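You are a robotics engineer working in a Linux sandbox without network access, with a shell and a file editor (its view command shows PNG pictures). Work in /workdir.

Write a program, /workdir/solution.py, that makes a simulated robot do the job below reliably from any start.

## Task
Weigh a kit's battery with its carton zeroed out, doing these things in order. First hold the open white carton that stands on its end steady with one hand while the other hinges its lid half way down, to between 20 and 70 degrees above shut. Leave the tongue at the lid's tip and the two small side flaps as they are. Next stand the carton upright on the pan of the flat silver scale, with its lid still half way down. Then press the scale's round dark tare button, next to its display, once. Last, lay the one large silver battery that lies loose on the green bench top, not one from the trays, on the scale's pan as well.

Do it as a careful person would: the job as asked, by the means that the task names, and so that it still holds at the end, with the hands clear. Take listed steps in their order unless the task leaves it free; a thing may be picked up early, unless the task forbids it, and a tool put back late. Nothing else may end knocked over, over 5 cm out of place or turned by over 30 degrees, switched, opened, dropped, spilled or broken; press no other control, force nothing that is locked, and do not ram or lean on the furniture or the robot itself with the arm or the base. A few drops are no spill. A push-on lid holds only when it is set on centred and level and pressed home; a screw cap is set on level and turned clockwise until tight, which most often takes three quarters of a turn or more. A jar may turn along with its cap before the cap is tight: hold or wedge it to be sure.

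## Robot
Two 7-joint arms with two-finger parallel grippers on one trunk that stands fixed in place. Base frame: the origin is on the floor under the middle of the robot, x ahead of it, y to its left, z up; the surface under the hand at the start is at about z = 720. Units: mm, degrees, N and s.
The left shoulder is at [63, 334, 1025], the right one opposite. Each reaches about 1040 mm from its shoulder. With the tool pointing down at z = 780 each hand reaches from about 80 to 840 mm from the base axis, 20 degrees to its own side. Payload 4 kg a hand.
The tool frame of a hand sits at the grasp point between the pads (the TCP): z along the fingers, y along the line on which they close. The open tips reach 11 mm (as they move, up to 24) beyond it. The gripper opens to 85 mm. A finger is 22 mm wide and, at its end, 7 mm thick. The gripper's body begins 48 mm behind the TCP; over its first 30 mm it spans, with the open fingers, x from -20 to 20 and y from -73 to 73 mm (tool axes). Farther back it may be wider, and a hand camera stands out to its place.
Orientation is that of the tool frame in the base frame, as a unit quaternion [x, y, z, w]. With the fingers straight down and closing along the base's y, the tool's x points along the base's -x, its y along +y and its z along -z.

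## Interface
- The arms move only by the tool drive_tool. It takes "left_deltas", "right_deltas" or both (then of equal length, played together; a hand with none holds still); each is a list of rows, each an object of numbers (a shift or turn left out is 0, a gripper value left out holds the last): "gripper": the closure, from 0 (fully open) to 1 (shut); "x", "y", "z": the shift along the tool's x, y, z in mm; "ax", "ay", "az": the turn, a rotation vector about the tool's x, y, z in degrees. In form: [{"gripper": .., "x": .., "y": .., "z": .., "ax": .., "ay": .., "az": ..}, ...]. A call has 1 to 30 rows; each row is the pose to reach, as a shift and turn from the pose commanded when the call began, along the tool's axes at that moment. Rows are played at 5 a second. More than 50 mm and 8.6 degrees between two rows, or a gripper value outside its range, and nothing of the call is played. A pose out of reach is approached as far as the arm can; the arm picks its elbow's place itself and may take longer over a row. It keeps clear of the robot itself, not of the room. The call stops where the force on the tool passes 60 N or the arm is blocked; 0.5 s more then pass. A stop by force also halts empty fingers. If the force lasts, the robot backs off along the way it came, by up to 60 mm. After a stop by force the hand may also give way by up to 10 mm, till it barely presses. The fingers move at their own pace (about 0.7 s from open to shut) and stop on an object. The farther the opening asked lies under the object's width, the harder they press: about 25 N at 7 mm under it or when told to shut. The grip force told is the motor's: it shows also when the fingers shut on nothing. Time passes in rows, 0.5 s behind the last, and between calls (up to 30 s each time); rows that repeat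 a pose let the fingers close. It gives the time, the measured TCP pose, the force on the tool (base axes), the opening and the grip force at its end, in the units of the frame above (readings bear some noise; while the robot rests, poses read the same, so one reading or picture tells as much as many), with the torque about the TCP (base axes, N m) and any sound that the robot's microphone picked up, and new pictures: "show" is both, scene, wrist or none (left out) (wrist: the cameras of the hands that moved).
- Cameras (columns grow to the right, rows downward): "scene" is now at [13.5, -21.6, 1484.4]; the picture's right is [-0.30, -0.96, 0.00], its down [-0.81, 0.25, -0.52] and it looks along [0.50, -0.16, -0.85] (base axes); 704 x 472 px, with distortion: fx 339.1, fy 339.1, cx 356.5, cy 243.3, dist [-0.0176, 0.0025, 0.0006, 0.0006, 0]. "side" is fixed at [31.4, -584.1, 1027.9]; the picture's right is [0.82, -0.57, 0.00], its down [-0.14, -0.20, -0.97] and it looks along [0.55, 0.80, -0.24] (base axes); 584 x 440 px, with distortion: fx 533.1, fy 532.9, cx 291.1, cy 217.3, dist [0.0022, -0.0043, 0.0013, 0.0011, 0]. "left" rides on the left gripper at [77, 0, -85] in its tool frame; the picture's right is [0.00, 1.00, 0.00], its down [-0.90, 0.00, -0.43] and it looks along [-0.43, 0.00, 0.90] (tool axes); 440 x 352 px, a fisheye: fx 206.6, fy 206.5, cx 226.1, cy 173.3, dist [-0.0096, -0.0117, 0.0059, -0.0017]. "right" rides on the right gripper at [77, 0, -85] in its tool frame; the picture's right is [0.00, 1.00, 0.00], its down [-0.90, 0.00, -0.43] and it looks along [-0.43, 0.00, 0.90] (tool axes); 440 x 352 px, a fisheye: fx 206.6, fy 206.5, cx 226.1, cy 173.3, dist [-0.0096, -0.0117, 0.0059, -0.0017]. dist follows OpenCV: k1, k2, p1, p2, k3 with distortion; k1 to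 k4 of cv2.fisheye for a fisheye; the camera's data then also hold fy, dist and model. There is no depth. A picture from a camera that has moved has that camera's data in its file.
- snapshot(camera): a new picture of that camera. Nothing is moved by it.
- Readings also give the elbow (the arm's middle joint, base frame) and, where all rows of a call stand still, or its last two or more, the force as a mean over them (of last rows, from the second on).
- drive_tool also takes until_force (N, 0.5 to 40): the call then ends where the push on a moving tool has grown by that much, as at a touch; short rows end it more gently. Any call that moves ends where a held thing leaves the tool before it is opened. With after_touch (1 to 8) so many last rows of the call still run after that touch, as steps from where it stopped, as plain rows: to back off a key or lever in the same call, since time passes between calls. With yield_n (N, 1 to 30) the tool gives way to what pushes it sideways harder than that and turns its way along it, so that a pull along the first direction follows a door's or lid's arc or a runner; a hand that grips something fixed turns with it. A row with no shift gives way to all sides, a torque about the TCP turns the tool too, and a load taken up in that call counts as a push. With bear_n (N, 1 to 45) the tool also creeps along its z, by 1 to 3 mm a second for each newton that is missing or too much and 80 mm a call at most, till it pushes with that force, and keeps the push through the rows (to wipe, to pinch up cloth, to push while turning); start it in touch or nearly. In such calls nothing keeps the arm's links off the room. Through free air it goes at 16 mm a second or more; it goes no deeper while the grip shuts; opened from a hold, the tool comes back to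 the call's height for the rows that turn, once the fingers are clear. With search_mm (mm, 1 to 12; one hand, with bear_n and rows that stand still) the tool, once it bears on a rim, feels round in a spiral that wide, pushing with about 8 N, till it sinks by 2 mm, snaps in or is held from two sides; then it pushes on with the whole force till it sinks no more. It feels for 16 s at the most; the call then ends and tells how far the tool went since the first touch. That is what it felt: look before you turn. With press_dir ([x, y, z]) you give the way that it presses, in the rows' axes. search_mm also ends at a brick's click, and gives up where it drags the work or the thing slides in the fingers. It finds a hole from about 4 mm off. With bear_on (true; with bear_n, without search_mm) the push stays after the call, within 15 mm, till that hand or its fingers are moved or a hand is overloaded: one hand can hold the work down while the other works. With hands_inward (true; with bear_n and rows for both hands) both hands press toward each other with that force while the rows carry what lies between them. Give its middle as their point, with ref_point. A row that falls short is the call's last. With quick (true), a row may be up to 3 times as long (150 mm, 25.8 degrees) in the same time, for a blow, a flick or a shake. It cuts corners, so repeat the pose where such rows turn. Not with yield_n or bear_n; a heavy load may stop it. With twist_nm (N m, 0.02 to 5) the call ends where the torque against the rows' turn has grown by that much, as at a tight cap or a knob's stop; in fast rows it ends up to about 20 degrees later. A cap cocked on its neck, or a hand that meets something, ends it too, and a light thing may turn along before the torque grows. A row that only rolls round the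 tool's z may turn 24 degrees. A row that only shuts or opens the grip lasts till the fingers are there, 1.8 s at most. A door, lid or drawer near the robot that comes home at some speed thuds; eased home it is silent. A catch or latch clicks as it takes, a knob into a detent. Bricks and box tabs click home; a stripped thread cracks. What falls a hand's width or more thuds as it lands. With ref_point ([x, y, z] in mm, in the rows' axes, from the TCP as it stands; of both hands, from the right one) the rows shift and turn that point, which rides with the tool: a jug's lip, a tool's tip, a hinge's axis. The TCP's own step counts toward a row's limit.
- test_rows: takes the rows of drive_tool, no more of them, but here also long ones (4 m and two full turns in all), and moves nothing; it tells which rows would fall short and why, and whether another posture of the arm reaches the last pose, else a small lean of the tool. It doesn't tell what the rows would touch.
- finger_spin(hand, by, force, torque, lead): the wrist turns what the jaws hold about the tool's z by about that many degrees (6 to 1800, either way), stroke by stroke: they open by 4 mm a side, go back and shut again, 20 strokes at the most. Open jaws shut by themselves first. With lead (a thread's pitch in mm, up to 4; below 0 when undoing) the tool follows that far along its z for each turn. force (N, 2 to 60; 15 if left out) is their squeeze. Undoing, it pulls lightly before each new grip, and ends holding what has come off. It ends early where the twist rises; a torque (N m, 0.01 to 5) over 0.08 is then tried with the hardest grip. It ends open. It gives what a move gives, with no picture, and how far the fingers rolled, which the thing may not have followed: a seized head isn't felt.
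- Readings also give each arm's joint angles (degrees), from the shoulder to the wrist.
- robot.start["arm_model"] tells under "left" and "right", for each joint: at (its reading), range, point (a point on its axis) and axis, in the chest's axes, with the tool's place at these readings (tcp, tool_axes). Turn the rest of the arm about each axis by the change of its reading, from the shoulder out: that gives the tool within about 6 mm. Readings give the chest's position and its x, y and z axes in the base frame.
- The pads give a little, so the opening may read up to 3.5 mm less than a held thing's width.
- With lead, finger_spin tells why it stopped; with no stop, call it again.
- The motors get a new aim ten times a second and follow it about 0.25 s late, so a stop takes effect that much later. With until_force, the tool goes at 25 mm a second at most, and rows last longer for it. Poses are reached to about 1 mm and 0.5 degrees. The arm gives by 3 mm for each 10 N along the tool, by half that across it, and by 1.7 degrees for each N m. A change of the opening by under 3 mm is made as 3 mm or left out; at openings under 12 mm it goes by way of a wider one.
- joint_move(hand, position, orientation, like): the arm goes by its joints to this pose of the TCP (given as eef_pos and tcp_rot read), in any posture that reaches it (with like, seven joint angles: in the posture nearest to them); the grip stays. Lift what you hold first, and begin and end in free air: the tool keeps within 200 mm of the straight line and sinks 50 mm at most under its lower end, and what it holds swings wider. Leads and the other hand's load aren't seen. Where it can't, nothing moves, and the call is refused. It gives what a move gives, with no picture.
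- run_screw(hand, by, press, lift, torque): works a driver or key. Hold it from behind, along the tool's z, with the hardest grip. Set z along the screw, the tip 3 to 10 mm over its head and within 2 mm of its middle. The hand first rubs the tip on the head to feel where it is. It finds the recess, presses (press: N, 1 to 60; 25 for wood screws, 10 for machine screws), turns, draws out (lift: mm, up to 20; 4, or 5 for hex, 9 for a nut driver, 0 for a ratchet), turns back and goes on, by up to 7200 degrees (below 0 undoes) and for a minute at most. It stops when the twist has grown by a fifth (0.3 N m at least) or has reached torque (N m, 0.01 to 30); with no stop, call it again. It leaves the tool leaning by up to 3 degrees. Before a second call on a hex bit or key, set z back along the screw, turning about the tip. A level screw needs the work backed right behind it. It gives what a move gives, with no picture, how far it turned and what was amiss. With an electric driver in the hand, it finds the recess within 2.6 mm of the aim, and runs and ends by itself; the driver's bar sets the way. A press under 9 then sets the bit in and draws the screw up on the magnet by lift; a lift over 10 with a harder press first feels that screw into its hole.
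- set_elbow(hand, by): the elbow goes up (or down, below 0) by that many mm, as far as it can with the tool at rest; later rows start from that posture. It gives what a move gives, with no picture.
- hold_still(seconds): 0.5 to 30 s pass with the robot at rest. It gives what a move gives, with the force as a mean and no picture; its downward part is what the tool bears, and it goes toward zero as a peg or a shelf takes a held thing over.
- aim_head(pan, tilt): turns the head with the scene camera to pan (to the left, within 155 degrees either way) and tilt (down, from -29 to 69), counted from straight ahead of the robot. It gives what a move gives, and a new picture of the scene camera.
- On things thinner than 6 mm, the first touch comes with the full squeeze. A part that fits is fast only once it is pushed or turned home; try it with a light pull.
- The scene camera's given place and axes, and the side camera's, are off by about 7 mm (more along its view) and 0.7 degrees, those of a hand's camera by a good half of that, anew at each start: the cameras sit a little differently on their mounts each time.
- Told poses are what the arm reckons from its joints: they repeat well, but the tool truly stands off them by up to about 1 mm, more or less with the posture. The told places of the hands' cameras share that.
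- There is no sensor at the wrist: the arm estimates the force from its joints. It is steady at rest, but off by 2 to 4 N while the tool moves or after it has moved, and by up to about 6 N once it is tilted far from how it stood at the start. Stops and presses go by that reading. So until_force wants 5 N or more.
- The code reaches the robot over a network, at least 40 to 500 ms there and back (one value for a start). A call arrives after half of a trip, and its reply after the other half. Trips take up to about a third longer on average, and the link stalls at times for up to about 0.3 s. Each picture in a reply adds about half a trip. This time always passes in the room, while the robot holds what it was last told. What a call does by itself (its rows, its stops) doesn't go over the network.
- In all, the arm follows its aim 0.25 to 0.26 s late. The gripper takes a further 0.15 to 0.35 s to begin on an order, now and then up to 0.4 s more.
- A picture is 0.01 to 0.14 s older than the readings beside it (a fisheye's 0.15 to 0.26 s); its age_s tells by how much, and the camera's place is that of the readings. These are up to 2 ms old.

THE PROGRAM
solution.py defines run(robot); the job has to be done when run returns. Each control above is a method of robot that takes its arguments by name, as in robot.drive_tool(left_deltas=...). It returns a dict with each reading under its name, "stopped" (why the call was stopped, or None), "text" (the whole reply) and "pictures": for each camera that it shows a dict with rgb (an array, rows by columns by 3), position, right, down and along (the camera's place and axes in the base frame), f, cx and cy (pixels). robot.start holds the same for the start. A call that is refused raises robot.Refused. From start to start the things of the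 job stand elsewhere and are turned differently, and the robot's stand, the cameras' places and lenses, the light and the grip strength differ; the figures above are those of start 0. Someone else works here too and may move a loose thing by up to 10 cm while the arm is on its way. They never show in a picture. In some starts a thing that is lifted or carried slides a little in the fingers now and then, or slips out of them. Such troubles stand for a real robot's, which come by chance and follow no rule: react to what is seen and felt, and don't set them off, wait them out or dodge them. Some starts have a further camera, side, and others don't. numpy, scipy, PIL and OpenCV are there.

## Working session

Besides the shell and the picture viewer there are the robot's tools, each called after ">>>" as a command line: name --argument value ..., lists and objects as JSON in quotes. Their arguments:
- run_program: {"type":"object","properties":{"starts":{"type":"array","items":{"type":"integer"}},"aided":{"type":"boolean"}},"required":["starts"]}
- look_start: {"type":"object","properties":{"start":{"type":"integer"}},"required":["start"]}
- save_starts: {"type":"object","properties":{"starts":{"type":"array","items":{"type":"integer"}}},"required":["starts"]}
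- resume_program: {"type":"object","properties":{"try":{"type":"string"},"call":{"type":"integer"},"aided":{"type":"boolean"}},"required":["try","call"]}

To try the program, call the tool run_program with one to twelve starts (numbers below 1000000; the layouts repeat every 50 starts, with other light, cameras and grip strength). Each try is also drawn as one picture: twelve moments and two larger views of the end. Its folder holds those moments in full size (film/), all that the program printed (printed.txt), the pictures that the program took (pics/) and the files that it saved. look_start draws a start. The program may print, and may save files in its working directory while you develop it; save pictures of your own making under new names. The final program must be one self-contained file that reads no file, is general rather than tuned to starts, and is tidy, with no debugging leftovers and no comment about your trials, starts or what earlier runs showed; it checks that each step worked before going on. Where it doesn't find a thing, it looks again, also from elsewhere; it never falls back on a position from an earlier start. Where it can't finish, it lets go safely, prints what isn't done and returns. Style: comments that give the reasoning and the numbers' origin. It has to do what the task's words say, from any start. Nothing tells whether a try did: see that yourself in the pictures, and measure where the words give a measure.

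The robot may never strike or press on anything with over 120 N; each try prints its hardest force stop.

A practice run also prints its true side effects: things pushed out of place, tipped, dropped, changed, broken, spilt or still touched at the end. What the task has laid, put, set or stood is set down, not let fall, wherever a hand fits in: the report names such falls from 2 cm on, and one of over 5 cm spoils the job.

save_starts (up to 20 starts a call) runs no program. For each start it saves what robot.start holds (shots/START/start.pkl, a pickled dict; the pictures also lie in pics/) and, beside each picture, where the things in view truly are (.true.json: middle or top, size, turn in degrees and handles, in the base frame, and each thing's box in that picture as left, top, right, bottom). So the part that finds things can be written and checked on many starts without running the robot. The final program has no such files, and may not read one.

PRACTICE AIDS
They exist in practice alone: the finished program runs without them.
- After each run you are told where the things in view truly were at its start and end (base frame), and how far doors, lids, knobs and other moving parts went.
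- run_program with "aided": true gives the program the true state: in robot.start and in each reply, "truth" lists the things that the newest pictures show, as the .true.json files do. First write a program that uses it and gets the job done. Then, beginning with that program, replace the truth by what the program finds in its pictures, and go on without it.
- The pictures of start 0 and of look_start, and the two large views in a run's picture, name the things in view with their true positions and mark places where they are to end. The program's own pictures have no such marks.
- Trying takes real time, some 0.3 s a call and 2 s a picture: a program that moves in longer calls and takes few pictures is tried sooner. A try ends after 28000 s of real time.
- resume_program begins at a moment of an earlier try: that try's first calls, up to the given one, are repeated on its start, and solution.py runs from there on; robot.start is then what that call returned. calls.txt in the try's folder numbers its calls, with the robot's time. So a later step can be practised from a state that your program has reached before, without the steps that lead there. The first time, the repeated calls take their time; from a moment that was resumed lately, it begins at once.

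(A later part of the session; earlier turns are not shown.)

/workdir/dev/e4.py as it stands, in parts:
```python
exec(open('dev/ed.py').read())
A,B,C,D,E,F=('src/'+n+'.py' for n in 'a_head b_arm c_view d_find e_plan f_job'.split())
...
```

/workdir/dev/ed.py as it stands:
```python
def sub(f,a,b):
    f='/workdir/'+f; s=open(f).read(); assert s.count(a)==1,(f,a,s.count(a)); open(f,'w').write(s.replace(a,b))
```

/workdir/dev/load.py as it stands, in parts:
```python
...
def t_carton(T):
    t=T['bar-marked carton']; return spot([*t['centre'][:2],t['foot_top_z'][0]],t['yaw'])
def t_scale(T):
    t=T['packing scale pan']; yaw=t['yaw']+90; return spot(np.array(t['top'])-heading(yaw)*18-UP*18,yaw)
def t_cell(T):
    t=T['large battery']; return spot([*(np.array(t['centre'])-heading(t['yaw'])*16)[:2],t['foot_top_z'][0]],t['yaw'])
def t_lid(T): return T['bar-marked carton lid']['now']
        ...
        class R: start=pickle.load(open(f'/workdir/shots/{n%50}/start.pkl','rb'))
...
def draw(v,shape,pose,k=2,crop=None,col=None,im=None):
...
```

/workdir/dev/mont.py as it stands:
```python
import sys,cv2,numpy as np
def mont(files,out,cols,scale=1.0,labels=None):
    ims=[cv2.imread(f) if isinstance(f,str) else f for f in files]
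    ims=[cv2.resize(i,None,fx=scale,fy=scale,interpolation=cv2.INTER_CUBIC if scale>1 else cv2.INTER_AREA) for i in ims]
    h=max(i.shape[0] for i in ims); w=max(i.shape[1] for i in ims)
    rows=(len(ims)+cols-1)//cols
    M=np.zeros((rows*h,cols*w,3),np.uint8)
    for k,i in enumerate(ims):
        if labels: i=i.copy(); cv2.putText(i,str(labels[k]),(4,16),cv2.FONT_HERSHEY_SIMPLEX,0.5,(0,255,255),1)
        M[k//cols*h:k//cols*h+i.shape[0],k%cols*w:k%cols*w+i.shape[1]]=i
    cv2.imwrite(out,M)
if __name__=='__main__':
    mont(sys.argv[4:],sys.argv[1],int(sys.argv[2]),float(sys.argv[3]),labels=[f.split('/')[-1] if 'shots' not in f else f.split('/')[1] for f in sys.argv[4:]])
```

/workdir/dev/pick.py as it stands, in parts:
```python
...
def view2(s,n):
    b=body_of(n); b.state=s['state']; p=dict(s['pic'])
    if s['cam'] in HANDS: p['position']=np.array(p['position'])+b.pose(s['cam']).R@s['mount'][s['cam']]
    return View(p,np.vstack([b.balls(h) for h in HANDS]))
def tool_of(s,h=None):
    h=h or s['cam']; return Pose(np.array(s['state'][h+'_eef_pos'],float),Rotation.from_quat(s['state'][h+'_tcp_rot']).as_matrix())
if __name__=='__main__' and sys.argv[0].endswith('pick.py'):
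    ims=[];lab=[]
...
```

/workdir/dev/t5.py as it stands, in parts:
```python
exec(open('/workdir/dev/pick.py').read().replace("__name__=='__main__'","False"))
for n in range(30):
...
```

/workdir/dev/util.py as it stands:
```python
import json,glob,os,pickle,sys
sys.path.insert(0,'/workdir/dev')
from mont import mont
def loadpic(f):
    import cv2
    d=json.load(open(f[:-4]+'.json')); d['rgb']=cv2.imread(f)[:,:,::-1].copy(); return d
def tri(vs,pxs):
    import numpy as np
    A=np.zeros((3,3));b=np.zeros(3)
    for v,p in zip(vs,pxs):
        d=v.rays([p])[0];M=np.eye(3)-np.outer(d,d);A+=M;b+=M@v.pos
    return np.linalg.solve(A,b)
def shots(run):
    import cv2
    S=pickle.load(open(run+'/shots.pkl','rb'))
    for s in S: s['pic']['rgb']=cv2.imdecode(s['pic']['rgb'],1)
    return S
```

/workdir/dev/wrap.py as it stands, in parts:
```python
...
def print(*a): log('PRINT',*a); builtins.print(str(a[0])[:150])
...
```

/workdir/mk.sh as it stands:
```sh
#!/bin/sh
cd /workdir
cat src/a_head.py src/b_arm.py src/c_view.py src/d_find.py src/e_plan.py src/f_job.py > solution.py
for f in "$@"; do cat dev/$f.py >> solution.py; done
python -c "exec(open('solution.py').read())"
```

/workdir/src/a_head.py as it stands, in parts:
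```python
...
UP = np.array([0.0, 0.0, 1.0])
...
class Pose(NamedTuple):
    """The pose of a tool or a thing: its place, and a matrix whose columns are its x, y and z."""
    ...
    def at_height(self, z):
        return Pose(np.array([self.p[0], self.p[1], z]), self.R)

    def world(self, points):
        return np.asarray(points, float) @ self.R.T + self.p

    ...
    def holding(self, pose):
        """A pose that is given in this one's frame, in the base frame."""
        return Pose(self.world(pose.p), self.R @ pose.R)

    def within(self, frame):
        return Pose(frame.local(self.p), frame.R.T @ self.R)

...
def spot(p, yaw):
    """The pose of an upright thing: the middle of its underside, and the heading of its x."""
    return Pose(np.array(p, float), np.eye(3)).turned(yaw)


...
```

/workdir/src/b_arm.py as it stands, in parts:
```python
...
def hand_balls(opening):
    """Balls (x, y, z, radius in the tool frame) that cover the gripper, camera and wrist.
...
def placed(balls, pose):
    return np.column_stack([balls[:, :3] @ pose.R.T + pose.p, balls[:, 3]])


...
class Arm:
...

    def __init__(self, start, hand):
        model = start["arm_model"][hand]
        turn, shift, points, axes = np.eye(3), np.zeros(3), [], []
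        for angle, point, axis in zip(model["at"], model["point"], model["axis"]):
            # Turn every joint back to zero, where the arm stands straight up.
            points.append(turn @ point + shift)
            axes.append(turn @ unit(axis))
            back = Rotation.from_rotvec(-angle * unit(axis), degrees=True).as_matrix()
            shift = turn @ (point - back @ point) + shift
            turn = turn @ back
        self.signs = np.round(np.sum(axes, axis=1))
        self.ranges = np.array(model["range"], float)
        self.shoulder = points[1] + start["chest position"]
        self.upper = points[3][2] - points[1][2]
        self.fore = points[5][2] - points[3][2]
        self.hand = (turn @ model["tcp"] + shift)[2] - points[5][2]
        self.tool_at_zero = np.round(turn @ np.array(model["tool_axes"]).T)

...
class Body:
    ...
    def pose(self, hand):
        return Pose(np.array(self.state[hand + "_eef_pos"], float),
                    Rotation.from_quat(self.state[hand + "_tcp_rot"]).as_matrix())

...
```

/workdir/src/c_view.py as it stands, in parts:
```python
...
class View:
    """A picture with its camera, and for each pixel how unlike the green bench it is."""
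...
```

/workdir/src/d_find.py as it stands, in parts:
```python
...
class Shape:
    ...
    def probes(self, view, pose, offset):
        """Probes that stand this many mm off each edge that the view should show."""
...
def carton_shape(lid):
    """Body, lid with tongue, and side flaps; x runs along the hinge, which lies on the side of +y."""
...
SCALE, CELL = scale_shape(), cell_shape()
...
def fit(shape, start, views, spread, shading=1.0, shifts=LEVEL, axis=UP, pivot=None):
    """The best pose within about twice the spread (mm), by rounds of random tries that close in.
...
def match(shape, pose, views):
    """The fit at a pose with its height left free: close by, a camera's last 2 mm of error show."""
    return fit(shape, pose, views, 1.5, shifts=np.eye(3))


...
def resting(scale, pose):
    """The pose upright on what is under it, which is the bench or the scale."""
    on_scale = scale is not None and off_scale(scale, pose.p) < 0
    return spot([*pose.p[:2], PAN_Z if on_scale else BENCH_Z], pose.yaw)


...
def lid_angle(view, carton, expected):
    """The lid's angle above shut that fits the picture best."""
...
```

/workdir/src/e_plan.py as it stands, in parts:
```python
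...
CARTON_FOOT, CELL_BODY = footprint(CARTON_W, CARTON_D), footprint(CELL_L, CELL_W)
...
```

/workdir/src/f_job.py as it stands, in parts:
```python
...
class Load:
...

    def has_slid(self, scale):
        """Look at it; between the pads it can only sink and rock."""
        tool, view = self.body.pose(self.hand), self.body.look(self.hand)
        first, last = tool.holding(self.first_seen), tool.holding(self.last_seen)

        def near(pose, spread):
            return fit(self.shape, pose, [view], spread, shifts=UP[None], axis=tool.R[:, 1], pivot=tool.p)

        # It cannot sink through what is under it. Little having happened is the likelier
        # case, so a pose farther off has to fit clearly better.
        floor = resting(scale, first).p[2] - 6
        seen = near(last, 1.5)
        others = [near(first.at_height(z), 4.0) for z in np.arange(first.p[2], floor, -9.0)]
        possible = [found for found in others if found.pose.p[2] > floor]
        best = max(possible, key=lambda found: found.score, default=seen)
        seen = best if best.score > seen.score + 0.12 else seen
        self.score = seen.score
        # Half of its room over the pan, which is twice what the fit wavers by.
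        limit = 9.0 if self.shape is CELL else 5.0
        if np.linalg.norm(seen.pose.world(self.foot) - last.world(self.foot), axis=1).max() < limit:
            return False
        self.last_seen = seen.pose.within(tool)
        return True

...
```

View /workdir/runs/019_start100/film.png

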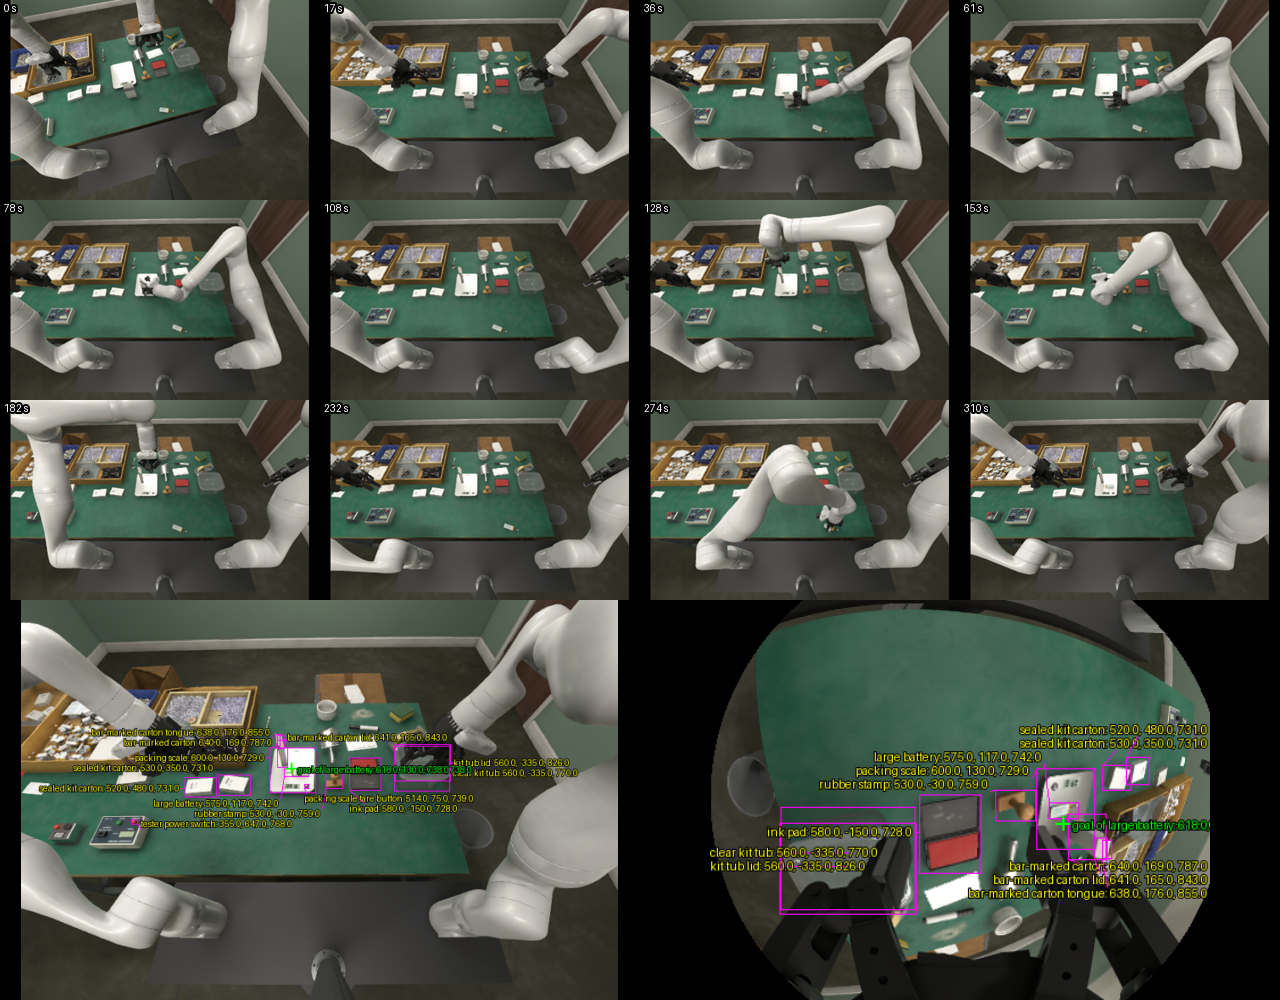

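```bash
cd /workdir && ls runs/019_start100 runs/019_start100/pics | head -40; sed -n 40,100p runs/019_start100/calls.txt | cut -c1-160
```

```text
runs/019_start100:
calls.txt
film
film.png
pics
printed.txt
solution.py

runs/019_start100/pics:
000_left.json
000_left.png
000_right.json
000_right.png
000_scene.json
000_scene.png
000_side.json
000_side.png
002_left.json
002_left.png
004_right.json
004_right.png
005_scene.json
005_scene.png
009_left.json
009_left.png
010_right.json
010_right.png
011_scene.json
011_scene.png
018_right.json
018_right.png
021_right.json
021_right.png
025_right.json
025_right.png
028_right.json
028_right.png
030_right.json
030_right.png
032_right.json
40 61.4 s drive_tool
41 61.7 s snapshot
42 62.3 s test_rows
43 64.3 s drive_tool
44 64.6 s snapshot
45 65.3 s test_rows
46 66.8 s drive_tool
47 67.0 s snapshot
48 67.8 s test_rows
49 68.9 s drive_tool
50 69.1 s snapshot
51 69.9 s test_rows
52 71.0 s drive_tool
53 71.3 s snapshot
54 72.0 s test_rows
55 73.1 s drive_tool
56 73.3 s snapshot
57 74.1 s test_rows
58 75.2 s drive_tool
59 75.5 s snapshot
60 76.0 s test_rows
61 77.6 s drive_tool
62 77.8 s snapshot
63 78.3 s test_rows
64 79.9 s drive_tool
65 80.1 s snapshot
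66 80.7 s test_rows
67 82.2 s drive_tool
68 82.4 s snapshot
69 83.0 s test_rows
70 84.5 s drive_tool
71 84.8 s snapshot
72 85.3 s test_rows
73 86.9 s drive_tool
74 87.1 s test_rows
75 89.3 s drive_tool
76 89.5 s test_rows
77 91.2 s drive_tool
78 93.1 s drive_tool
79 95.9 s drive_tool
80 107.8 s joint_move
81 108.0 s test_rows
82 110.0 s drive_tool
83 114.4 s joint_move
84 114.7 s snapshot
85 115.0 s snapshot
86 115.4 s snapshot
87 117.0 s test_rows
88 118.9 s drive_tool
89 120.1 s drive_tool
90 127.8 s joint_move
91 128.0 s snapshot
92 128.5 s test_rows
93 130.7 s drive_tool
94 130.9 s snapshot
95 131.4 s test_rows
96 132.9 s drive_tool
97 133.2 s snapshot
98 133.7 s test_rows
99 135.4 s drive_tool
100 135.6 s snapshot
```

```bash
cd /workdir && ls runs/019_start100/pics/*.png | tr '\n' ' ' | sed 's#runs/019_start100/pics/##g'; cat > dev/m2.py <<'EOF'
import sys,cv2,numpy as np,glob
exec(open('/workdir/dev/util.py').read())
ims=[];lab=[]
for a in sys.argv[3:]:
    r,ks=a.split(':')
    for k in ks.split(','):
        f=glob.glob(f'/workdir/runs/{r}/pics/{int(k):03d}_*.png')[0]; ims.append(cv2.imread(f)); lab.append(r[-3:]+' '+f.split('/')[-1][:-4])
mont(ims,'/workdir/dev/m.png',int(sys.argv[1]),float(sys.argv[2]),labels=lab)
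EOF
```

```text
000_left.png 000_right.png 000_scene.png 000_side.png 002_left.png 004_right.png 005_scene.png 009_left.png 010_right.png 011_scene.png 018_right.png 021_right.png 025_right.png 028_right.png 030_right.png 032_right.png 046_right.png 050_right.png 053_right.png 057_right.png 060_right.png 063_right.png 067_right.png 070_right.png 074_right.png 077_right.png 080_right.png 084_right.png 101_left.png 102_right.png 103_scene.png 109_right.png 112_right.png 115_right.png 119_right.png 121_right.png 122_right.png 123_right.png 126_right.png 130_right.png 131_left.png 132_right.png 133_scene.png 142_right.png 143_right.png 149_left.png 150_right.png 151_scene.png 157_left.png 160_left.png 167_left.png 173_left.png 174_right.png 175_scene.png 181_left.png 184_left.png 187_left.png 195_left.png 196_right.png 197_scene.png 203_left.png 206_left.png 209_left.png 212_left.png 215_left.png 218_left.png 221_left.png 224_left.png 229_left.png 233_left.png 241_left.png 248_left.png 249_right.png 250_scene.png 
```

```bash
cd /workdir && python dev/m2.py 3 1.0 019_start100:74,77,80,84,109,160,167,241,233
```

```text
(no output)
```

View /workdir/dev/m.png

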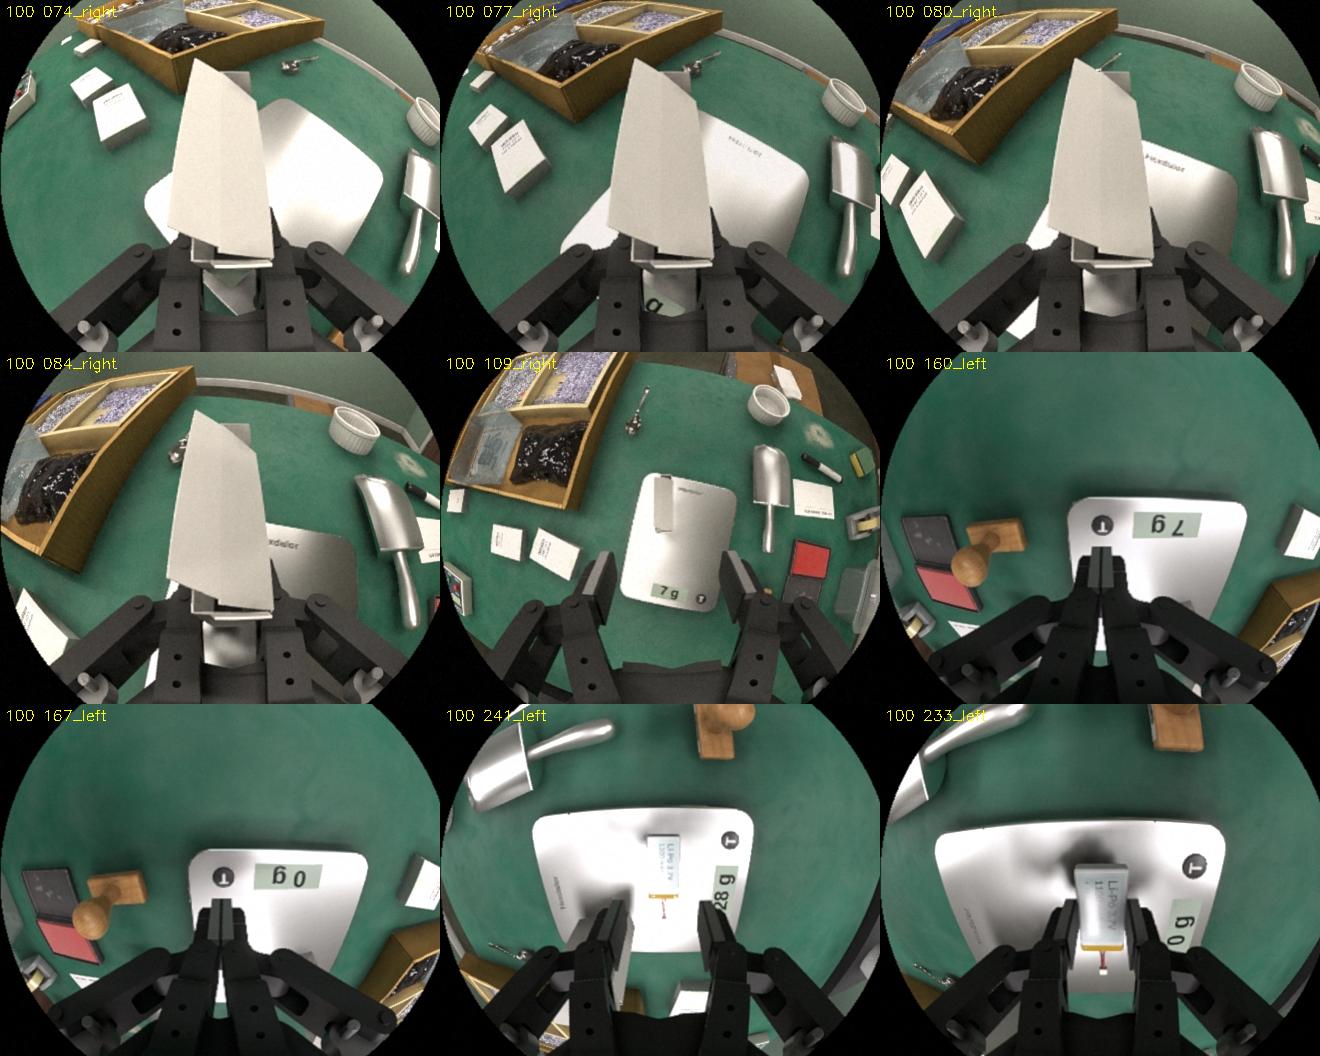

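```bash
cd /workdir && cp solution.py dev/solution_019.py && ./mk.sh wrap
```

```text
(no output)
```

>>> run_program --starts '[100]' --aided true

```text
start 100: the program ran to its end; ended at 277 s after 199 calls; force stops 0; side effects: none; picture: runs/020_start100/film.png
truly, at the start (base frame, mm): bar-marked carton middle [408.0, 95.0, 769.0], turned -93.0 degrees; bar-marked carton lid middle [424.0, 94.0, 827.0], turned to 118.0 degrees (shut 0.0, open 150.0); packing scale pan top [618.0, 130.0, 738.0], turned -90.0 degrees; packing scale tare button middle [514.0, 75.0, 739.0], slid to -0.0 (shut 0.0, open 2.0); large battery middle [242.0, -104.0, 724.0], turned -113.0 degrees; sealed kit carton middle [530.0, 350.0, 731.0], turned 170.0 degrees; rubber stamp middle [530.0, -30.0, 759.0], turned 95.0 degrees; bar-marked carton tongue middle [431.0, 94.0, 841.0], turned to 106.0 degrees (shut 18.0, open 108.0); bar-marked carton plain-side flap middle [408.0, 63.0, 824.0], turned to 100.0 degrees (shut 0.0, open 120.0); sealed kit carton middle [520.0, 480.0, 731.0], turned -175.0 degrees; ink pad middle [580.0, -150.0, 728.0], turned 90.0 degrees; kit tub lid middle [560.0, -335.0, 826.0], turned 90.0 degrees; bar-marked carton seam-side flap middle [412.0, 127.0, 824.0], turned to 100.0 degrees (shut 0.0, open 120.0); black parts bag middle [718.0, 431.0, 742.0]; parts scoop middle [720.0, -15.0, 741.0], turned -175.0 degrees; clear kit tub middle [560.0, -335.0, 770.0], turned 90.0 degrees
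truly, at the end (base frame, mm): bar-marked carton middle [639.0, 166.0, 787.0], turned -169.0 degrees; bar-marked carton lid middle [640.0, 162.0, 844.0], turned to 49.3 degrees (shut 0.0, open 150.0); packing scale pan top [618.0, 130.0, 738.0], turned -90.0 degrees; packing scale tare button middle [514.0, 75.0, 739.0], slid to -0.0 (shut 0.0, open 2.0); large battery middle [569.0, 108.0, 742.0], turned 90.0 degrees; kit tub lid middle [560.0, -335.0, 826.0], turned 90.0 degrees; sealed kit carton middle [530.0, 350.0, 731.0], turned 170.0 degrees; clear kit tub middle [560.0, -335.0, 770.0], turned 90.0 degrees; bar-marked carton plain-side flap middle [608.0, 158.0, 842.0], turned to 99.3 degrees (shut 0.0, open 120.0); bar-marked carton tongue middle [638.0, 172.0, 855.0], turned to 106.1 degrees (shut 18.0, open 108.0); sealed kit carton middle [520.0, 480.0, 731.0], turned -175.0 degrees; ink pad middle [580.0, -150.0, 728.0], turned 90.0 degrees; rubber stamp middle [530.0, -30.0, 759.0], turned 95.0 degrees; bar-marked carton seam-side flap middle [671.0, 171.0, 842.0], turned to 99.3 degrees (shut 0.0, open 120.0); packing scale middle [600.0, 130.0, 729.0], turned -90.0 degrees; tester power switch middle [355.0, 647.0, 768.0], slid to -0.0 (shut 0.0, open 12.0)
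truly, parts that move: bar-marked carton lid turns from 0 (shut) to 150 (open) degrees: 118 at the start, 47.7 to 118 on the way, 49.3 at the end; packing scale tare button slides from 0 (shut) to 2 (open) mm: -0 at the start, -0 to -0 on the way, -0 at the end; bar-marked carton tongue turns from 18 (shut) to 108 (open) degrees: 106 at the start, 106 to 106.1 on the way, 106.1 at the end; bar-marked carton plain-side flap turns from 0 (shut) to 120 (open) degrees: 100 at the start, 99.3 to 100 on the way, 99.3 at the end; bar-marked carton seam-side flap turns from 0 (shut) to 120 (open) degrees: 100 at the start, 99.3 to 100 on the way, 99.3 at the end; tester power switch slides from 0 (shut) to 12 (open) mm: -0 at the start, -0 to -0 on the way, -0 at the end; test key slides from 0 (shut) to 4 (open) mm: -0 at the start, -0 to -0 on the way, -0 at the end
Trouble: the battery slipped out of the fingers.
Done: the carton stands on the pan with its lid at about 48 degrees, the scale is tared and the battery lies on the pan.
```

```bash
cd /workdir && sed -n 1,60p runs/020_start100/log.txt | cut -c1-170
```

```text
    1 mount_error [-5.2  2.5  4.8]
    3 mount_error [-5.7 -2.4  6.4]
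   10 find_scale #4 (600 127 720 y-1 t0) S(600 130 720 y0 t0)
   10 find_carton #4 (407 93 720 y-94 t0) C(408 95 720 y-93 t0)
   10 plan_holds [(95, 'right', 180, 34.0, 50.0, 37), (99, 'right', 90, 24.0, 50.0, 44), (104, 'right', 180, 34.0, 62.0, 38)]
   26 still #5 carton (404 96 720 y-94 t0) 0.71 was (407 93 720 y-94 t0) C(408 95 720 y-93 t0)
   29 still #6 carton (406 96 720 y-93 t0) 0.71 was (404 96 720 y-94 t0) C(408 95 720 y-93 t0)
   32 still #7 carton (406 96 720 y-93 t0) 0.66 was (406 96 720 y-93 t0) C(408 95 720 y-93 t0)
   34 still #8 carton (407 96 720 y-93 t0) 0.66 was (406 96 720 y-93 t0) C(408 95 720 y-93 t0)
   37 load #9 (406 96 720 y-93 t0) 0.66 off [0.5 0.8 1.8] 0.1 C(406 95 720 y-93 t0)
   37 lid_angle #10 120.0 lid 118
   57 lid_angle #11 48.0 lid 48
   62 load #12 (406 96 720 y-93 t0) 0.73 off [1.3 0.2 1.8] -0.8 C(406 95 720 y-93 t0)
   62 plan_stand (406 96 748 y-93 t0) (641 166 748 y-168 t0)
   64 held #13 (405 96 748 y-93 t0) 0.72  C(406 95 748 y-93 t0) S(600 130 720 y0 t0)
   67 held #14 (443 107 748 y-105 t0) 0.63  C(443 107 748 y-105 t0) S(600 130 720 y0 t0)
   69 held #15 (456 111 748 y-109 t0) 0.65  C(456 110 749 y-109 t0) S(600 130 720 y0 t0)
   71 held #16 (467 115 748 y-113 t0) 0.61  C(468 114 748 y-113 t0) S(600 130 720 y0 t0)
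   73 held #17 (480 119 748 y-117 t0) 0.60  C(480 118 748 y-117 t0) S(600 130 720 y0 t0)
   75 held #18 (492 121 748 y-121 t0) 0.61  C(492 121 748 y-121 t0) S(600 130 720 y0 t0)
   78 held #19 (530 133 748 y-133 t0) 0.56  C(530 133 748 y-133 t0) S(600 130 720 y0 t0)
   80 held #20 (566 144 748 y-144 t0) 0.47  C(566 144 748 y-145 t0) S(600 130 720 y0 t0)
   82 held #21 (603 155 747 y-156 t0) 0.49  C(603 155 748 y-156 t0) S(600 130 720 y0 t0)
   85 slid #22 (644 167 741 y-168 t4) 0.48 exp (641 166 748 y-168 t0) C(640 166 741 y-168 t2) S(600 130 720 y0 t0)
   85 plan_stand (644 167 748 y-168 t0) (641 166 748 y-168 t0)
   87 slid #23 (645 168 743 y-168 t0) 0.40 exp (645 168 749 y-168 t0) C(644 167 748 y-169 t2) S(600 130 720 y0 t0)
   87 plan_stand (645 168 748 y-168 t0) (641 167 748 y-168 t0)
   89 slid #24 (645 168 753 y-168 t0) 0.50 exp (646 168 748 y-168 t0) C(645 167 753 y-169 t2) S(600 130 720 y0 t0)
   89 plan_stand (645 168 748 y-168 t0) (641 167 748 y-168 t0)
   91 held #25 (645 168 748 y-168 t0) 0.41  C(644 167 748 y-169 t2) S(600 130 720 y0 t0)
   93 held #26 (640 166 749 y-168 t0) 0.41  C(640 166 749 y-169 t2) S(600 130 720 y0 t0)
   93 find_scale #29 (599 132 720 y2 t0) S(600 130 720 y0 t0)
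   93 > set_down (641 167 738 y-168 t0)
   99    stop stopped in row 10 (right hand): the force on the tool changed by as much as None ('right', np.float64(796.6), np.float64(0.0))
  101 < set_down
  103 still #30 carton (639 169 738 y-169 t0) 0.74 was (641 167 738 y-168 t0) C(639 166 738 y-169 t0)
  103 lid_angle #31 48.0 lid 49
  118 find_scale #34 (599 127 720 y0 t0) S(600 130 720 y0 t0)
  118 find_carton #34 (637 163 738 y-169 t0) C(639 166 738 y-169 t0)
  118 plan_press [(5, 'right', 180.0), (8, 'right', 150.0)]
  129 still #35 scale (600 128 720 y0 t0) 0.74 was (599 127 720 y0 t0) S(600 130 720 y0 t0)
  132 still #36 scale (602 129 720 y-0 t0) 0.77 was (600 128 720 y0 t0) S(600 130 720 y0 t0)
  138    stop None click ('right', np.float64(795.0), np.float64(-2.0))
  140 display_picture 
  140 display_picture 0.114
  150 find_scale #40 (600 126 720 y-0 t0) S(600 130 720 y0 t0)
  150 find_carton #40 (637 163 738 y-170 t0) C(639 166 738 y-169 t0)
  150 find_cell #40 (248 -93 720 y-111 t0) B(248 -89 720 y-113 t0)
  150 room 0.0 True 13 (205, 'ink pad')
  150 room 0.0 True 13 (205, 'ink pad')
  150 room 180.0 True 13 (205, 'ink pad')
  150 plan_cell [(103, 'left', 180.0, 8), (160, 'left', 0.0, 7), (163, 'right', 180.0, 68), (178, 'right', 0.0, 65), '(248 -93 753 y-111 t0)', '(280 -80 753 y-128 t0)', '
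  176 still #41 battery (249 -87 720 y-112 t0) 0.73 was (248 -93 720 y-111 t0) B(248 -89 720 y-113 t0)
  179 still #42 battery (248 -88 720 y-112 t0) 0.80 was (249 -87 720 y-112 t0) B(248 -89 720 y-113 t0)
  184 still #43 battery (248 -89 720 y-113 t0) 0.85 was (248 -88 720 y-112 t0) B(248 -89 720 y-113 t0)
  186 still #44 battery (248 -89 720 y-113 t0) 0.86 was (248 -89 720 y-113 t0) B(248 -89 720 y-113 t0)
  188 still #45 battery (248 -89 720 y-113 t0) 0.88 was (248 -89 720 y-113 t0) B(248 -89 720 y-113 t0)
  191 load #46 (248 -89 720 y-113 t0) 0.83 off [-0.3 -0.4  0.3] -0.3 B(248 -89 720 y-113 t0)
  193    stop stopped in row 3 (left hand): the held thing left the tool; the commanded p None ('left', np.float64(778.1), np.float64(-2.0))
  193 PRINT Trouble: the battery slipped out of the fingers.
```

```bash
cd /workdir && cat runs/019_start100/pics/084_right.json; cat > dev/t6.py <<'EOF'
exec(open('/workdir/dev/pick.py').read().replace("__name__=='__main__'","False"))
def pic(run,k):
    f=glob.glob(f'/workdir/runs/{run}/pics/{k:03d}_*.png')[0]; p=json.load(open(f[:-3]+'json')); p['rgb']=cv2.imread(f)[:,:,::-1]; return p
def tool(p):
    Cb=np.array([p['right'],p['down'],p['along']]).T; Ct=np.array([[0,1,0],[-.9026,0,-.4305],[-.4305,0,.9026]]).T
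    U,_,V=np.linalg.svd(Cb@np.linalg.inv(Ct)); R=U@V
    return Pose(np.array(p['position'])-R@[77,0,-85],R)
run='019_start100'; m=np.array([-5.7,-2.4,6.4]); shape=carton_shape(45); rel=None; ims=[]
for k in (46,50,53,57,60,63,67,70,74,77,80,84):
    p=pic(run,k); T=tool(p); V=View(p,placed(hand_balls(22),T)); V.place+=T.R@m
    if k==46: print([lid_angle(V,spot([406,96,720],-93),45)]); 
    if k<=50: rel=match(shape,spot([406,96,720],-93),[V]).pose.within(T)
    f=fit(shape,T.holding(rel),[V],1.5,shifts=UP[None],axis=T.R[:,1],pivot=T.p); g=match(shape,T.holding(rel),[V])
    print(k,T.p.round(),'%.2f %.2f'%(f.score,g.score),f.pose.within(T).p-rel.p,g.pose.within(T).p-rel.p)
    if k>=77: ims.append(draw(V,shape,f.pose,2,560))
mont(ims,'dev/m.png',3,1.0)
EOF
python dev/t6.py
```

```text
{"position": [602.5, 160.0, 909.5], "right": [0.199, -0.98, 0.0035], "down": [-0.8441, -0.1733, -0.5074], "along": [0.4979, 0.098, -0.8617], "f": 206.6, "cx": 226.1, "cy": 173.3, "fy": 206.5, "dist": [-0.0096, -0.0117, 0.0059, -0.0017], "model": "fisheye", "age_s": 0.189}[45.0]
46 [406.  85. 770.] 0.70 0.70 [-0.1 -0.   0.2] [-0.3  0.   0. ]
50 [406.  85. 770.] 0.71 0.71 [ 0.  0. -0.] [0. 0. 0.]
53 [406.  84. 797.] 0.72 0.74 [ 0.2  0.  -0.1] [ 0.  -0.2 -0.1]
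57 [441.  96. 798.] 0.67 0.69 [ 0.3 -0.  -0.1] [ 0.1 -0.2  0. ]
60 [451. 100. 798.] 0.64 0.67 [ 0.4  0.  -0.1] [-0.3 -0.2  0.1]
63 [464. 104. 797.] 0.61 0.61 [ 0.5 -0.  -0.2] [ 0.3 -0.2 -0.3]
67 [475. 109. 798.] 0.64 0.64 [ 0.4  0.  -0.1] [ 0.2 -0.  -0.3]
70 [487. 111. 797.] 0.65 0.66 [ 0.3  0.  -0.1] [ 0.  -0.2  0.1]
74 [522. 125. 798.] 0.63 0.63 [ 0.9 -0.   1.1] [-0.1 -0.2  0.2]
77 [557. 138. 797.] 0.68 0.69 [-0.1  0.   0.1] [ 0.  0. -0.]
80 [593. 151. 797.] 0.70 0.71 [ 0.2 -0.  -0.2] [ 0.4  0.1 -0.3]
84 [629. 165. 798.] 0.73 0.74 [ 0.1 -0.   0.3] [ 0.1  0.1 -0.2]
```

```bash
cd /workdir && cat > dev/t7.py <<'EOF'
exec(open('/workdir/dev/pick.py').read().replace("__name__=='__main__'","False"))
S=shots('runs/020_start100'); shape=carton_shape(48); ims=[]
for k in range(12,27):
    s=S[k]; V=view2(s,100); T=tool_of(s)
    if k==12: rel=match(shape,spot([406,96,720],-93),[V]).pose.within(T)
    f=fit(shape,T.holding(rel),[V],1.5,shifts=UP[None],axis=T.R[:,1],pivot=T.p); n1=len(shape.probes(V,f.pose,0).weight)
    b=V.robot_balls; V.robot_balls=b[:0]
    g=fit(shape,T.holding(rel),[V],1.5,shifts=UP[None],axis=T.R[:,1],pivot=T.p); n2=len(shape.probes(V,f.pose,0).weight); V.robot_balls=b
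    print(k,T.p.round(),'%.2f %.2f'%(f.score,g.score),n1,n2,len(b))
    if k in(13,20,21): ims.append(draw(V,shape,f.pose,2,560))
mont(ims,'dev/m.png',3,1.0)
EOF
python dev/t7.py
```

```text
12 [405.  83. 771.] 0.73 0.71 157 178 73
13 [405.  83. 798.] 0.73 0.70 156 177 73
14 [440.  94. 799.] 0.60 0.58 156 178 73
15 [452.  98. 799.] 0.63 0.62 156 177 73
16 [463. 103. 798.] 0.59 0.57 153 177 73
17 [474. 107. 799.] 0.54 0.53 156 177 73
18 [486. 110. 799.] 0.56 0.55 153 176 73
19 [521. 124. 798.] 0.50 0.50 154 176 73
20 [555. 137. 798.] 0.40 0.41 148 176 73
21 [591. 150. 798.] 0.43 0.43 154 176 73
22 [628. 163. 799.] 0.40 0.41 119 119 73
23 [632. 165. 807.] 0.30 0.30 144 178 73
24 [633. 165. 812.] 0.42 0.41 141 179 73
25 [633. 165. 806.] 0.34 0.34 125 145 73
26 [628. 164. 808.] 0.34 0.34 143 178 73
```

View /workdir/dev/m.png

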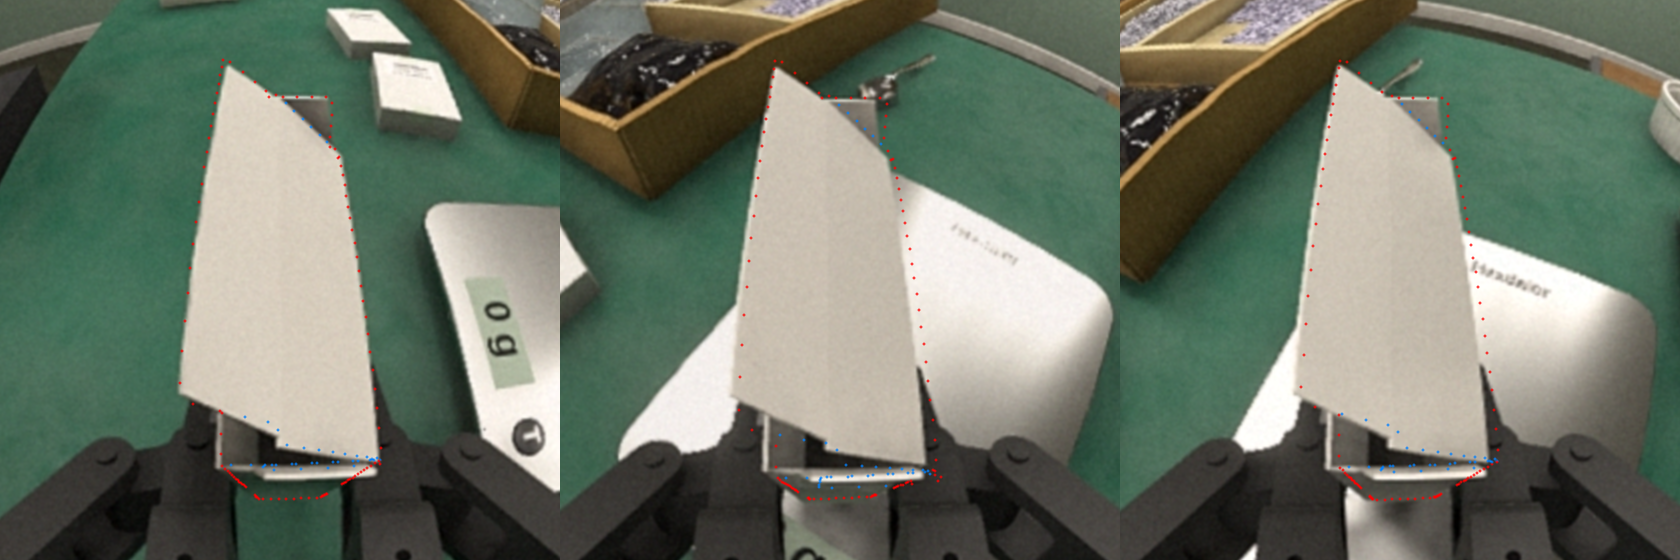

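```bash
cd /workdir && cat > dev/t8.py <<'EOF'
exec(open('/workdir/dev/pick.py').read().replace("__name__=='__main__'","False"))
def track(shape,foot,first_seen,last_seen,tool,view,scale,side):
    first,last=tool.holding(first_seen),tool.holding(last_seen)
    sh=np.array([UP,side*tool.R[:,1]]) if side else UP[None]
    near=lambda pose,spread: fit(shape,pose,[view],spread,shifts=sh,axis=tool.R[:,1],pivot=tool.p)
    floor=resting(scale,first).p[2]-6; seen=near(last,1.5)
    others=[near(first.at_height(z),4.0) for z in np.arange(first.p[2],floor,-9.0)]
    best=max([f for f in others if f.pose.p[2]>floor],key=lambda f:f.score,default=seen)
    seen=best if best.score>seen.score+.12 else seen
    d=np.linalg.norm(seen.pose.world(foot)-last.world(foot),axis=1).max()
    return seen,d
out=[]
runs=sorted(glob.glob('runs/01[458]_*')+glob.glob('runs/020*')+glob.glob('runs/017*'))[int(sys.argv[1])::2]
for run in runs:
    n=int(run.split('start')[1]); S=shots(run); st=None
    for k,s in enumerate(S):
        if s['tag'] not in('__init__','has_slid'): continue
        V=view2(s,n); T=tool_of(s); tr=s['truth']
        if s['tag']=='__init__':
            isb=T.R[2,2]<-.95; th=t_cell(tr) if isb else t_carton(tr); shape=CELL if isb else carton_shape(round(t_lid(tr))); foot=CELL_BODY if isb else CARTON_FOOT
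            f0=match(shape,th,[V]).pose; truly=th.within(f0); fs=f0.within(T); st={sd:fs for sd in(0,.5,1)}; z0=th.p[2]-T.p[2]; continue
        th=t_cell(tr) if isb else t_carton(tr); row=[run[5:],k,isb,round(float(th.p[2]-T.p[2]-z0),1)]
        for sd in st:
            seen,d=track(shape,foot,fs,st[sd],T,V,t_scale(tr),sd); sl=d>=(9 if isb else 5)
            if sl: st[sd]=seen.pose.within(T)
            z=T.holding(st[sd]).holding(truly).world(foot)[:,2].min()
            row.append((round(seen.score,2),round(float(d),1),bool(sl),round(float(z-th.p[2]),1)))
        out.append(row)
pickle.dump(out,open(f'dev/track{sys.argv[1]}.pkl','wb'))
EOF
(OMP_NUM_THREADS=1 python dev/t8.py 0 & OMP_NUM_THREADS=1 python dev/t8.py 1; wait); cat > dev/t9.py <<'EOF'
import pickle,numpy as np
R=pickle.load(open('dev/track0.pkl','rb'))+pickle.load(open('dev/track1.pkl','rb'))
for isb in(False,True):
    r=[x for x in R if x[2]==isb]; print('battery' if isb else 'carton',len(r))
    for i in(4,5,6):
        a=np.array([x[i] for x in r],float); still=np.array([abs(x[3])<2 for x in r])
        print('  score pct',np.percentile(a[:,0],[0,2,10,50]).round(2),'d(still) pct',np.percentile(a[still,1],[50,90,98,100]).round(1),'false slid',int(a[still,2].sum()),'zerr pct',np.percentile(np.abs(a[:,3]),[50,90,98,100]).round(1))
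for x in R:
    if any(y[2] for y in x[4:]) or any(abs(y[3])>5 for y in x[4:]): print(*x)
EOF
python dev/t9.py
```

```text
carton 402
  score pct [0.33 0.42 0.51 0.67] d(still) pct [0.8 1.8 3.3 6. ] false slid 2 zerr pct [0.3 0.9 3.  8.8]
  score pct [0.47 0.52 0.61 0.71] d(still) pct [0.8 1.7 2.4 4.9] false slid 0 zerr pct [0.3 0.9 2.8 3.2]
  score pct [0.47 0.52 0.61 0.71] d(still) pct [0.8 1.7 2.4 5.8] false slid 2 zerr pct [0.3 0.9 2.8 4.3]
battery 173
  score pct [0.4  0.5  0.56 0.76] d(still) pct [ 1.7  5.1  8.4 12.9] false slid 2 zerr pct [ 0.3  0.7  2.9 13. ]
  score pct [0.54 0.55 0.61 0.79] d(still) pct [ 1.5  3.3  5.4 10.8] false slid 1 zerr pct [0.3 0.7 2.9 4.3]
  score pct [0.53 0.55 0.61 0.79] d(still) pct [1.6 3.2 5.5 9.2] false slid 1 zerr pct [0.3 0.7 2.9 4.7]
014_start17 19 False -3.1 (0.69, 5.3, True, -1.1) (0.69, 5.3, True, -1.2) (0.69, 5.4, True, -1.3)
014_start17 47 True -0.2 (0.52, 8.0, False, 0.0) (0.54, 10.8, True, 2.8) (0.53, 8.1, False, 0.0)
015_start25 17 False -0.2 (0.43, 1.0, False, 0.2) (0.56, 4.9, False, 0.2) (0.57, 5.1, True, 4.3)
015_start25 18 False 0.2 (0.48, 0.5, False, -0.3) (0.5, 0.9, False, -0.3) (0.5, 5.8, True, -0.9)
015_start51 14 False -28.1 (0.71, 26.0, True, 2.3) (0.71, 26.0, True, 2.2) (0.69, 26.3, True, 1.9)
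015_start51 67 True -4.3 (0.62, 9.2, True, -4.9) (0.77, 5.2, False, 4.3) (0.77, 5.1, False, 4.3)
015_start51 68 True -4.0 (0.51, 9.9, True, 0.7) (0.55, 4.9, False, 4.0) (0.55, 5.0, False, 4.0)
020_start100 22 False -7.3 (0.47, 9.4, True, -1.5) (0.74, 7.5, True, 0.4) (0.73, 7.7, True, 0.1)
020_start100 23 False -8.4 (0.4, 5.5, True, -4.8) (0.75, 1.0, False, 2.0) (0.75, 0.8, False, 1.8)
020_start100 24 False -8.5 (0.49, 5.5, True, 0.5) (0.77, 0.5, False, 2.1) (0.77, 0.5, False, 1.9)
014_start20 48 True 0.3 (0.57, 12.9, True, -13.0) (0.76, 5.2, False, -0.5) (0.75, 5.3, False, -0.5)
015_start22 22 False 0.0 (0.4, 6.0, True, -6.0) (0.72, 2.0, False, -0.1) (0.72, 2.0, False, -0.1)
015_start22 23 False -0.5 (0.71, 5.9, True, 0.1) (0.74, 1.9, False, 0.4) (0.74, 2.0, False, 0.4)
015_start26 21 False -4.8 (0.59, 6.2, True, -1.4) (0.68, 5.3, True, -0.4) (0.67, 5.2, True, -0.4)
017_start26 47 True -1.2 (0.4, 9.3, True, -8.2) (0.84, 3.7, False, 1.1) (0.84, 3.8, False, 1.1)
018_start22 23 False -2.9 (0.43, 6.1, True, 7.1) (0.75, 1.8, False, 2.8) (0.75, 1.9, False, 2.8)
018_start22 24 False -4.2 (0.4, 1.6, False, 8.8) (0.73, 2.0, False, 2.9) (0.73, 2.1, False, 2.9)
018_start22 25 False -4.0 (0.38, 0.6, False, 8.5) (0.73, 2.0, False, 2.6) (0.73, 2.0, False, 2.6)
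018_start9 70 True 0.1 (0.58, 1.6, False, -0.1) (0.61, 1.6, False, -0.1) (0.64, 9.2, True, -4.7)
```

```bash
cd /workdir && cat > dev/e5.py <<'EOF'
exec(open('dev/ed.py').read())
F='src/f_job.py'
sub(F,'''        """Look at it; between the pads it can only sink and rock."""
''','''        """Look at it; between the pads it can sink and rock, and shift as little as they give."""
''')
sub(F,'''
        def near(pose, spread):
            return fit(self.shape, pose, [view], spread, shifts=UP[None], axis=tool.R[:, 1], pivot=tool.p)
''','''        closing = tool.R[:, 1]

        def near(pose, spread):
            # So near the camera a millimetre sideways is 3 pixels, which would spoil the match.
            return fit(self.shape, pose, [view], spread, 1.0, np.array([UP, closing / 2]), closing, tool.p)
''')
EOF
python dev/e5.py && ./mk.sh && python dev/lint.py && sed -n 20,52p src/f_job.py
```

```text
unused def run
1919 lines 93172 chars

    def is_gone(self):
        """Empty fingers close by the squeeze that was asked for."""
        return self.body.opening(self.hand) < self.width - SQUEEZE / 2

    def has_slid(self, scale):
        """Look at it; between the pads it can sink and rock, and shift as little as they give."""
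        tool, view = self.body.pose(self.hand), self.body.look(self.hand)
        first, last = tool.holding(self.first_seen), tool.holding(self.last_seen)
        closing = tool.R[:, 1]

        def near(pose, spread):
            # So near the camera a millimetre sideways is 3 pixels, which would spoil the match.
            return fit(self.shape, pose, [view], spread, 1.0, np.array([UP, closing / 2]), closing, tool.p)

        # It cannot sink through what is under it. Little having happened is the likelier
        # case, so a pose farther off has to fit clearly better.
        floor = resting(scale, first).p[2] - 6
        seen = near(last, 1.5)
        others = [near(first.at_height(z), 4.0) for z in np.arange(first.p[2], floor, -9.0)]
        possible = [found for found in others if found.pose.p[2] > floor]
        best = max(possible, key=lambda found: found.score, default=seen)
        seen = best if best.score > seen.score + 0.12 else seen
        self.score = seen.score
        # Half of its room over the pan, which is twice what the fit wavers by.
        limit = 9.0 if self.shape is CELL else 5.0
        if np.linalg.norm(seen.pose.world(self.foot) - last.world(self.foot), axis=1).max() < limit:
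            return False
        self.last_seen = seen.pose.within(tool)
        return True

    def resting_place(self, scale):
        """Where it is; but from the scale's rim or button, back toward where it was taken."""
```

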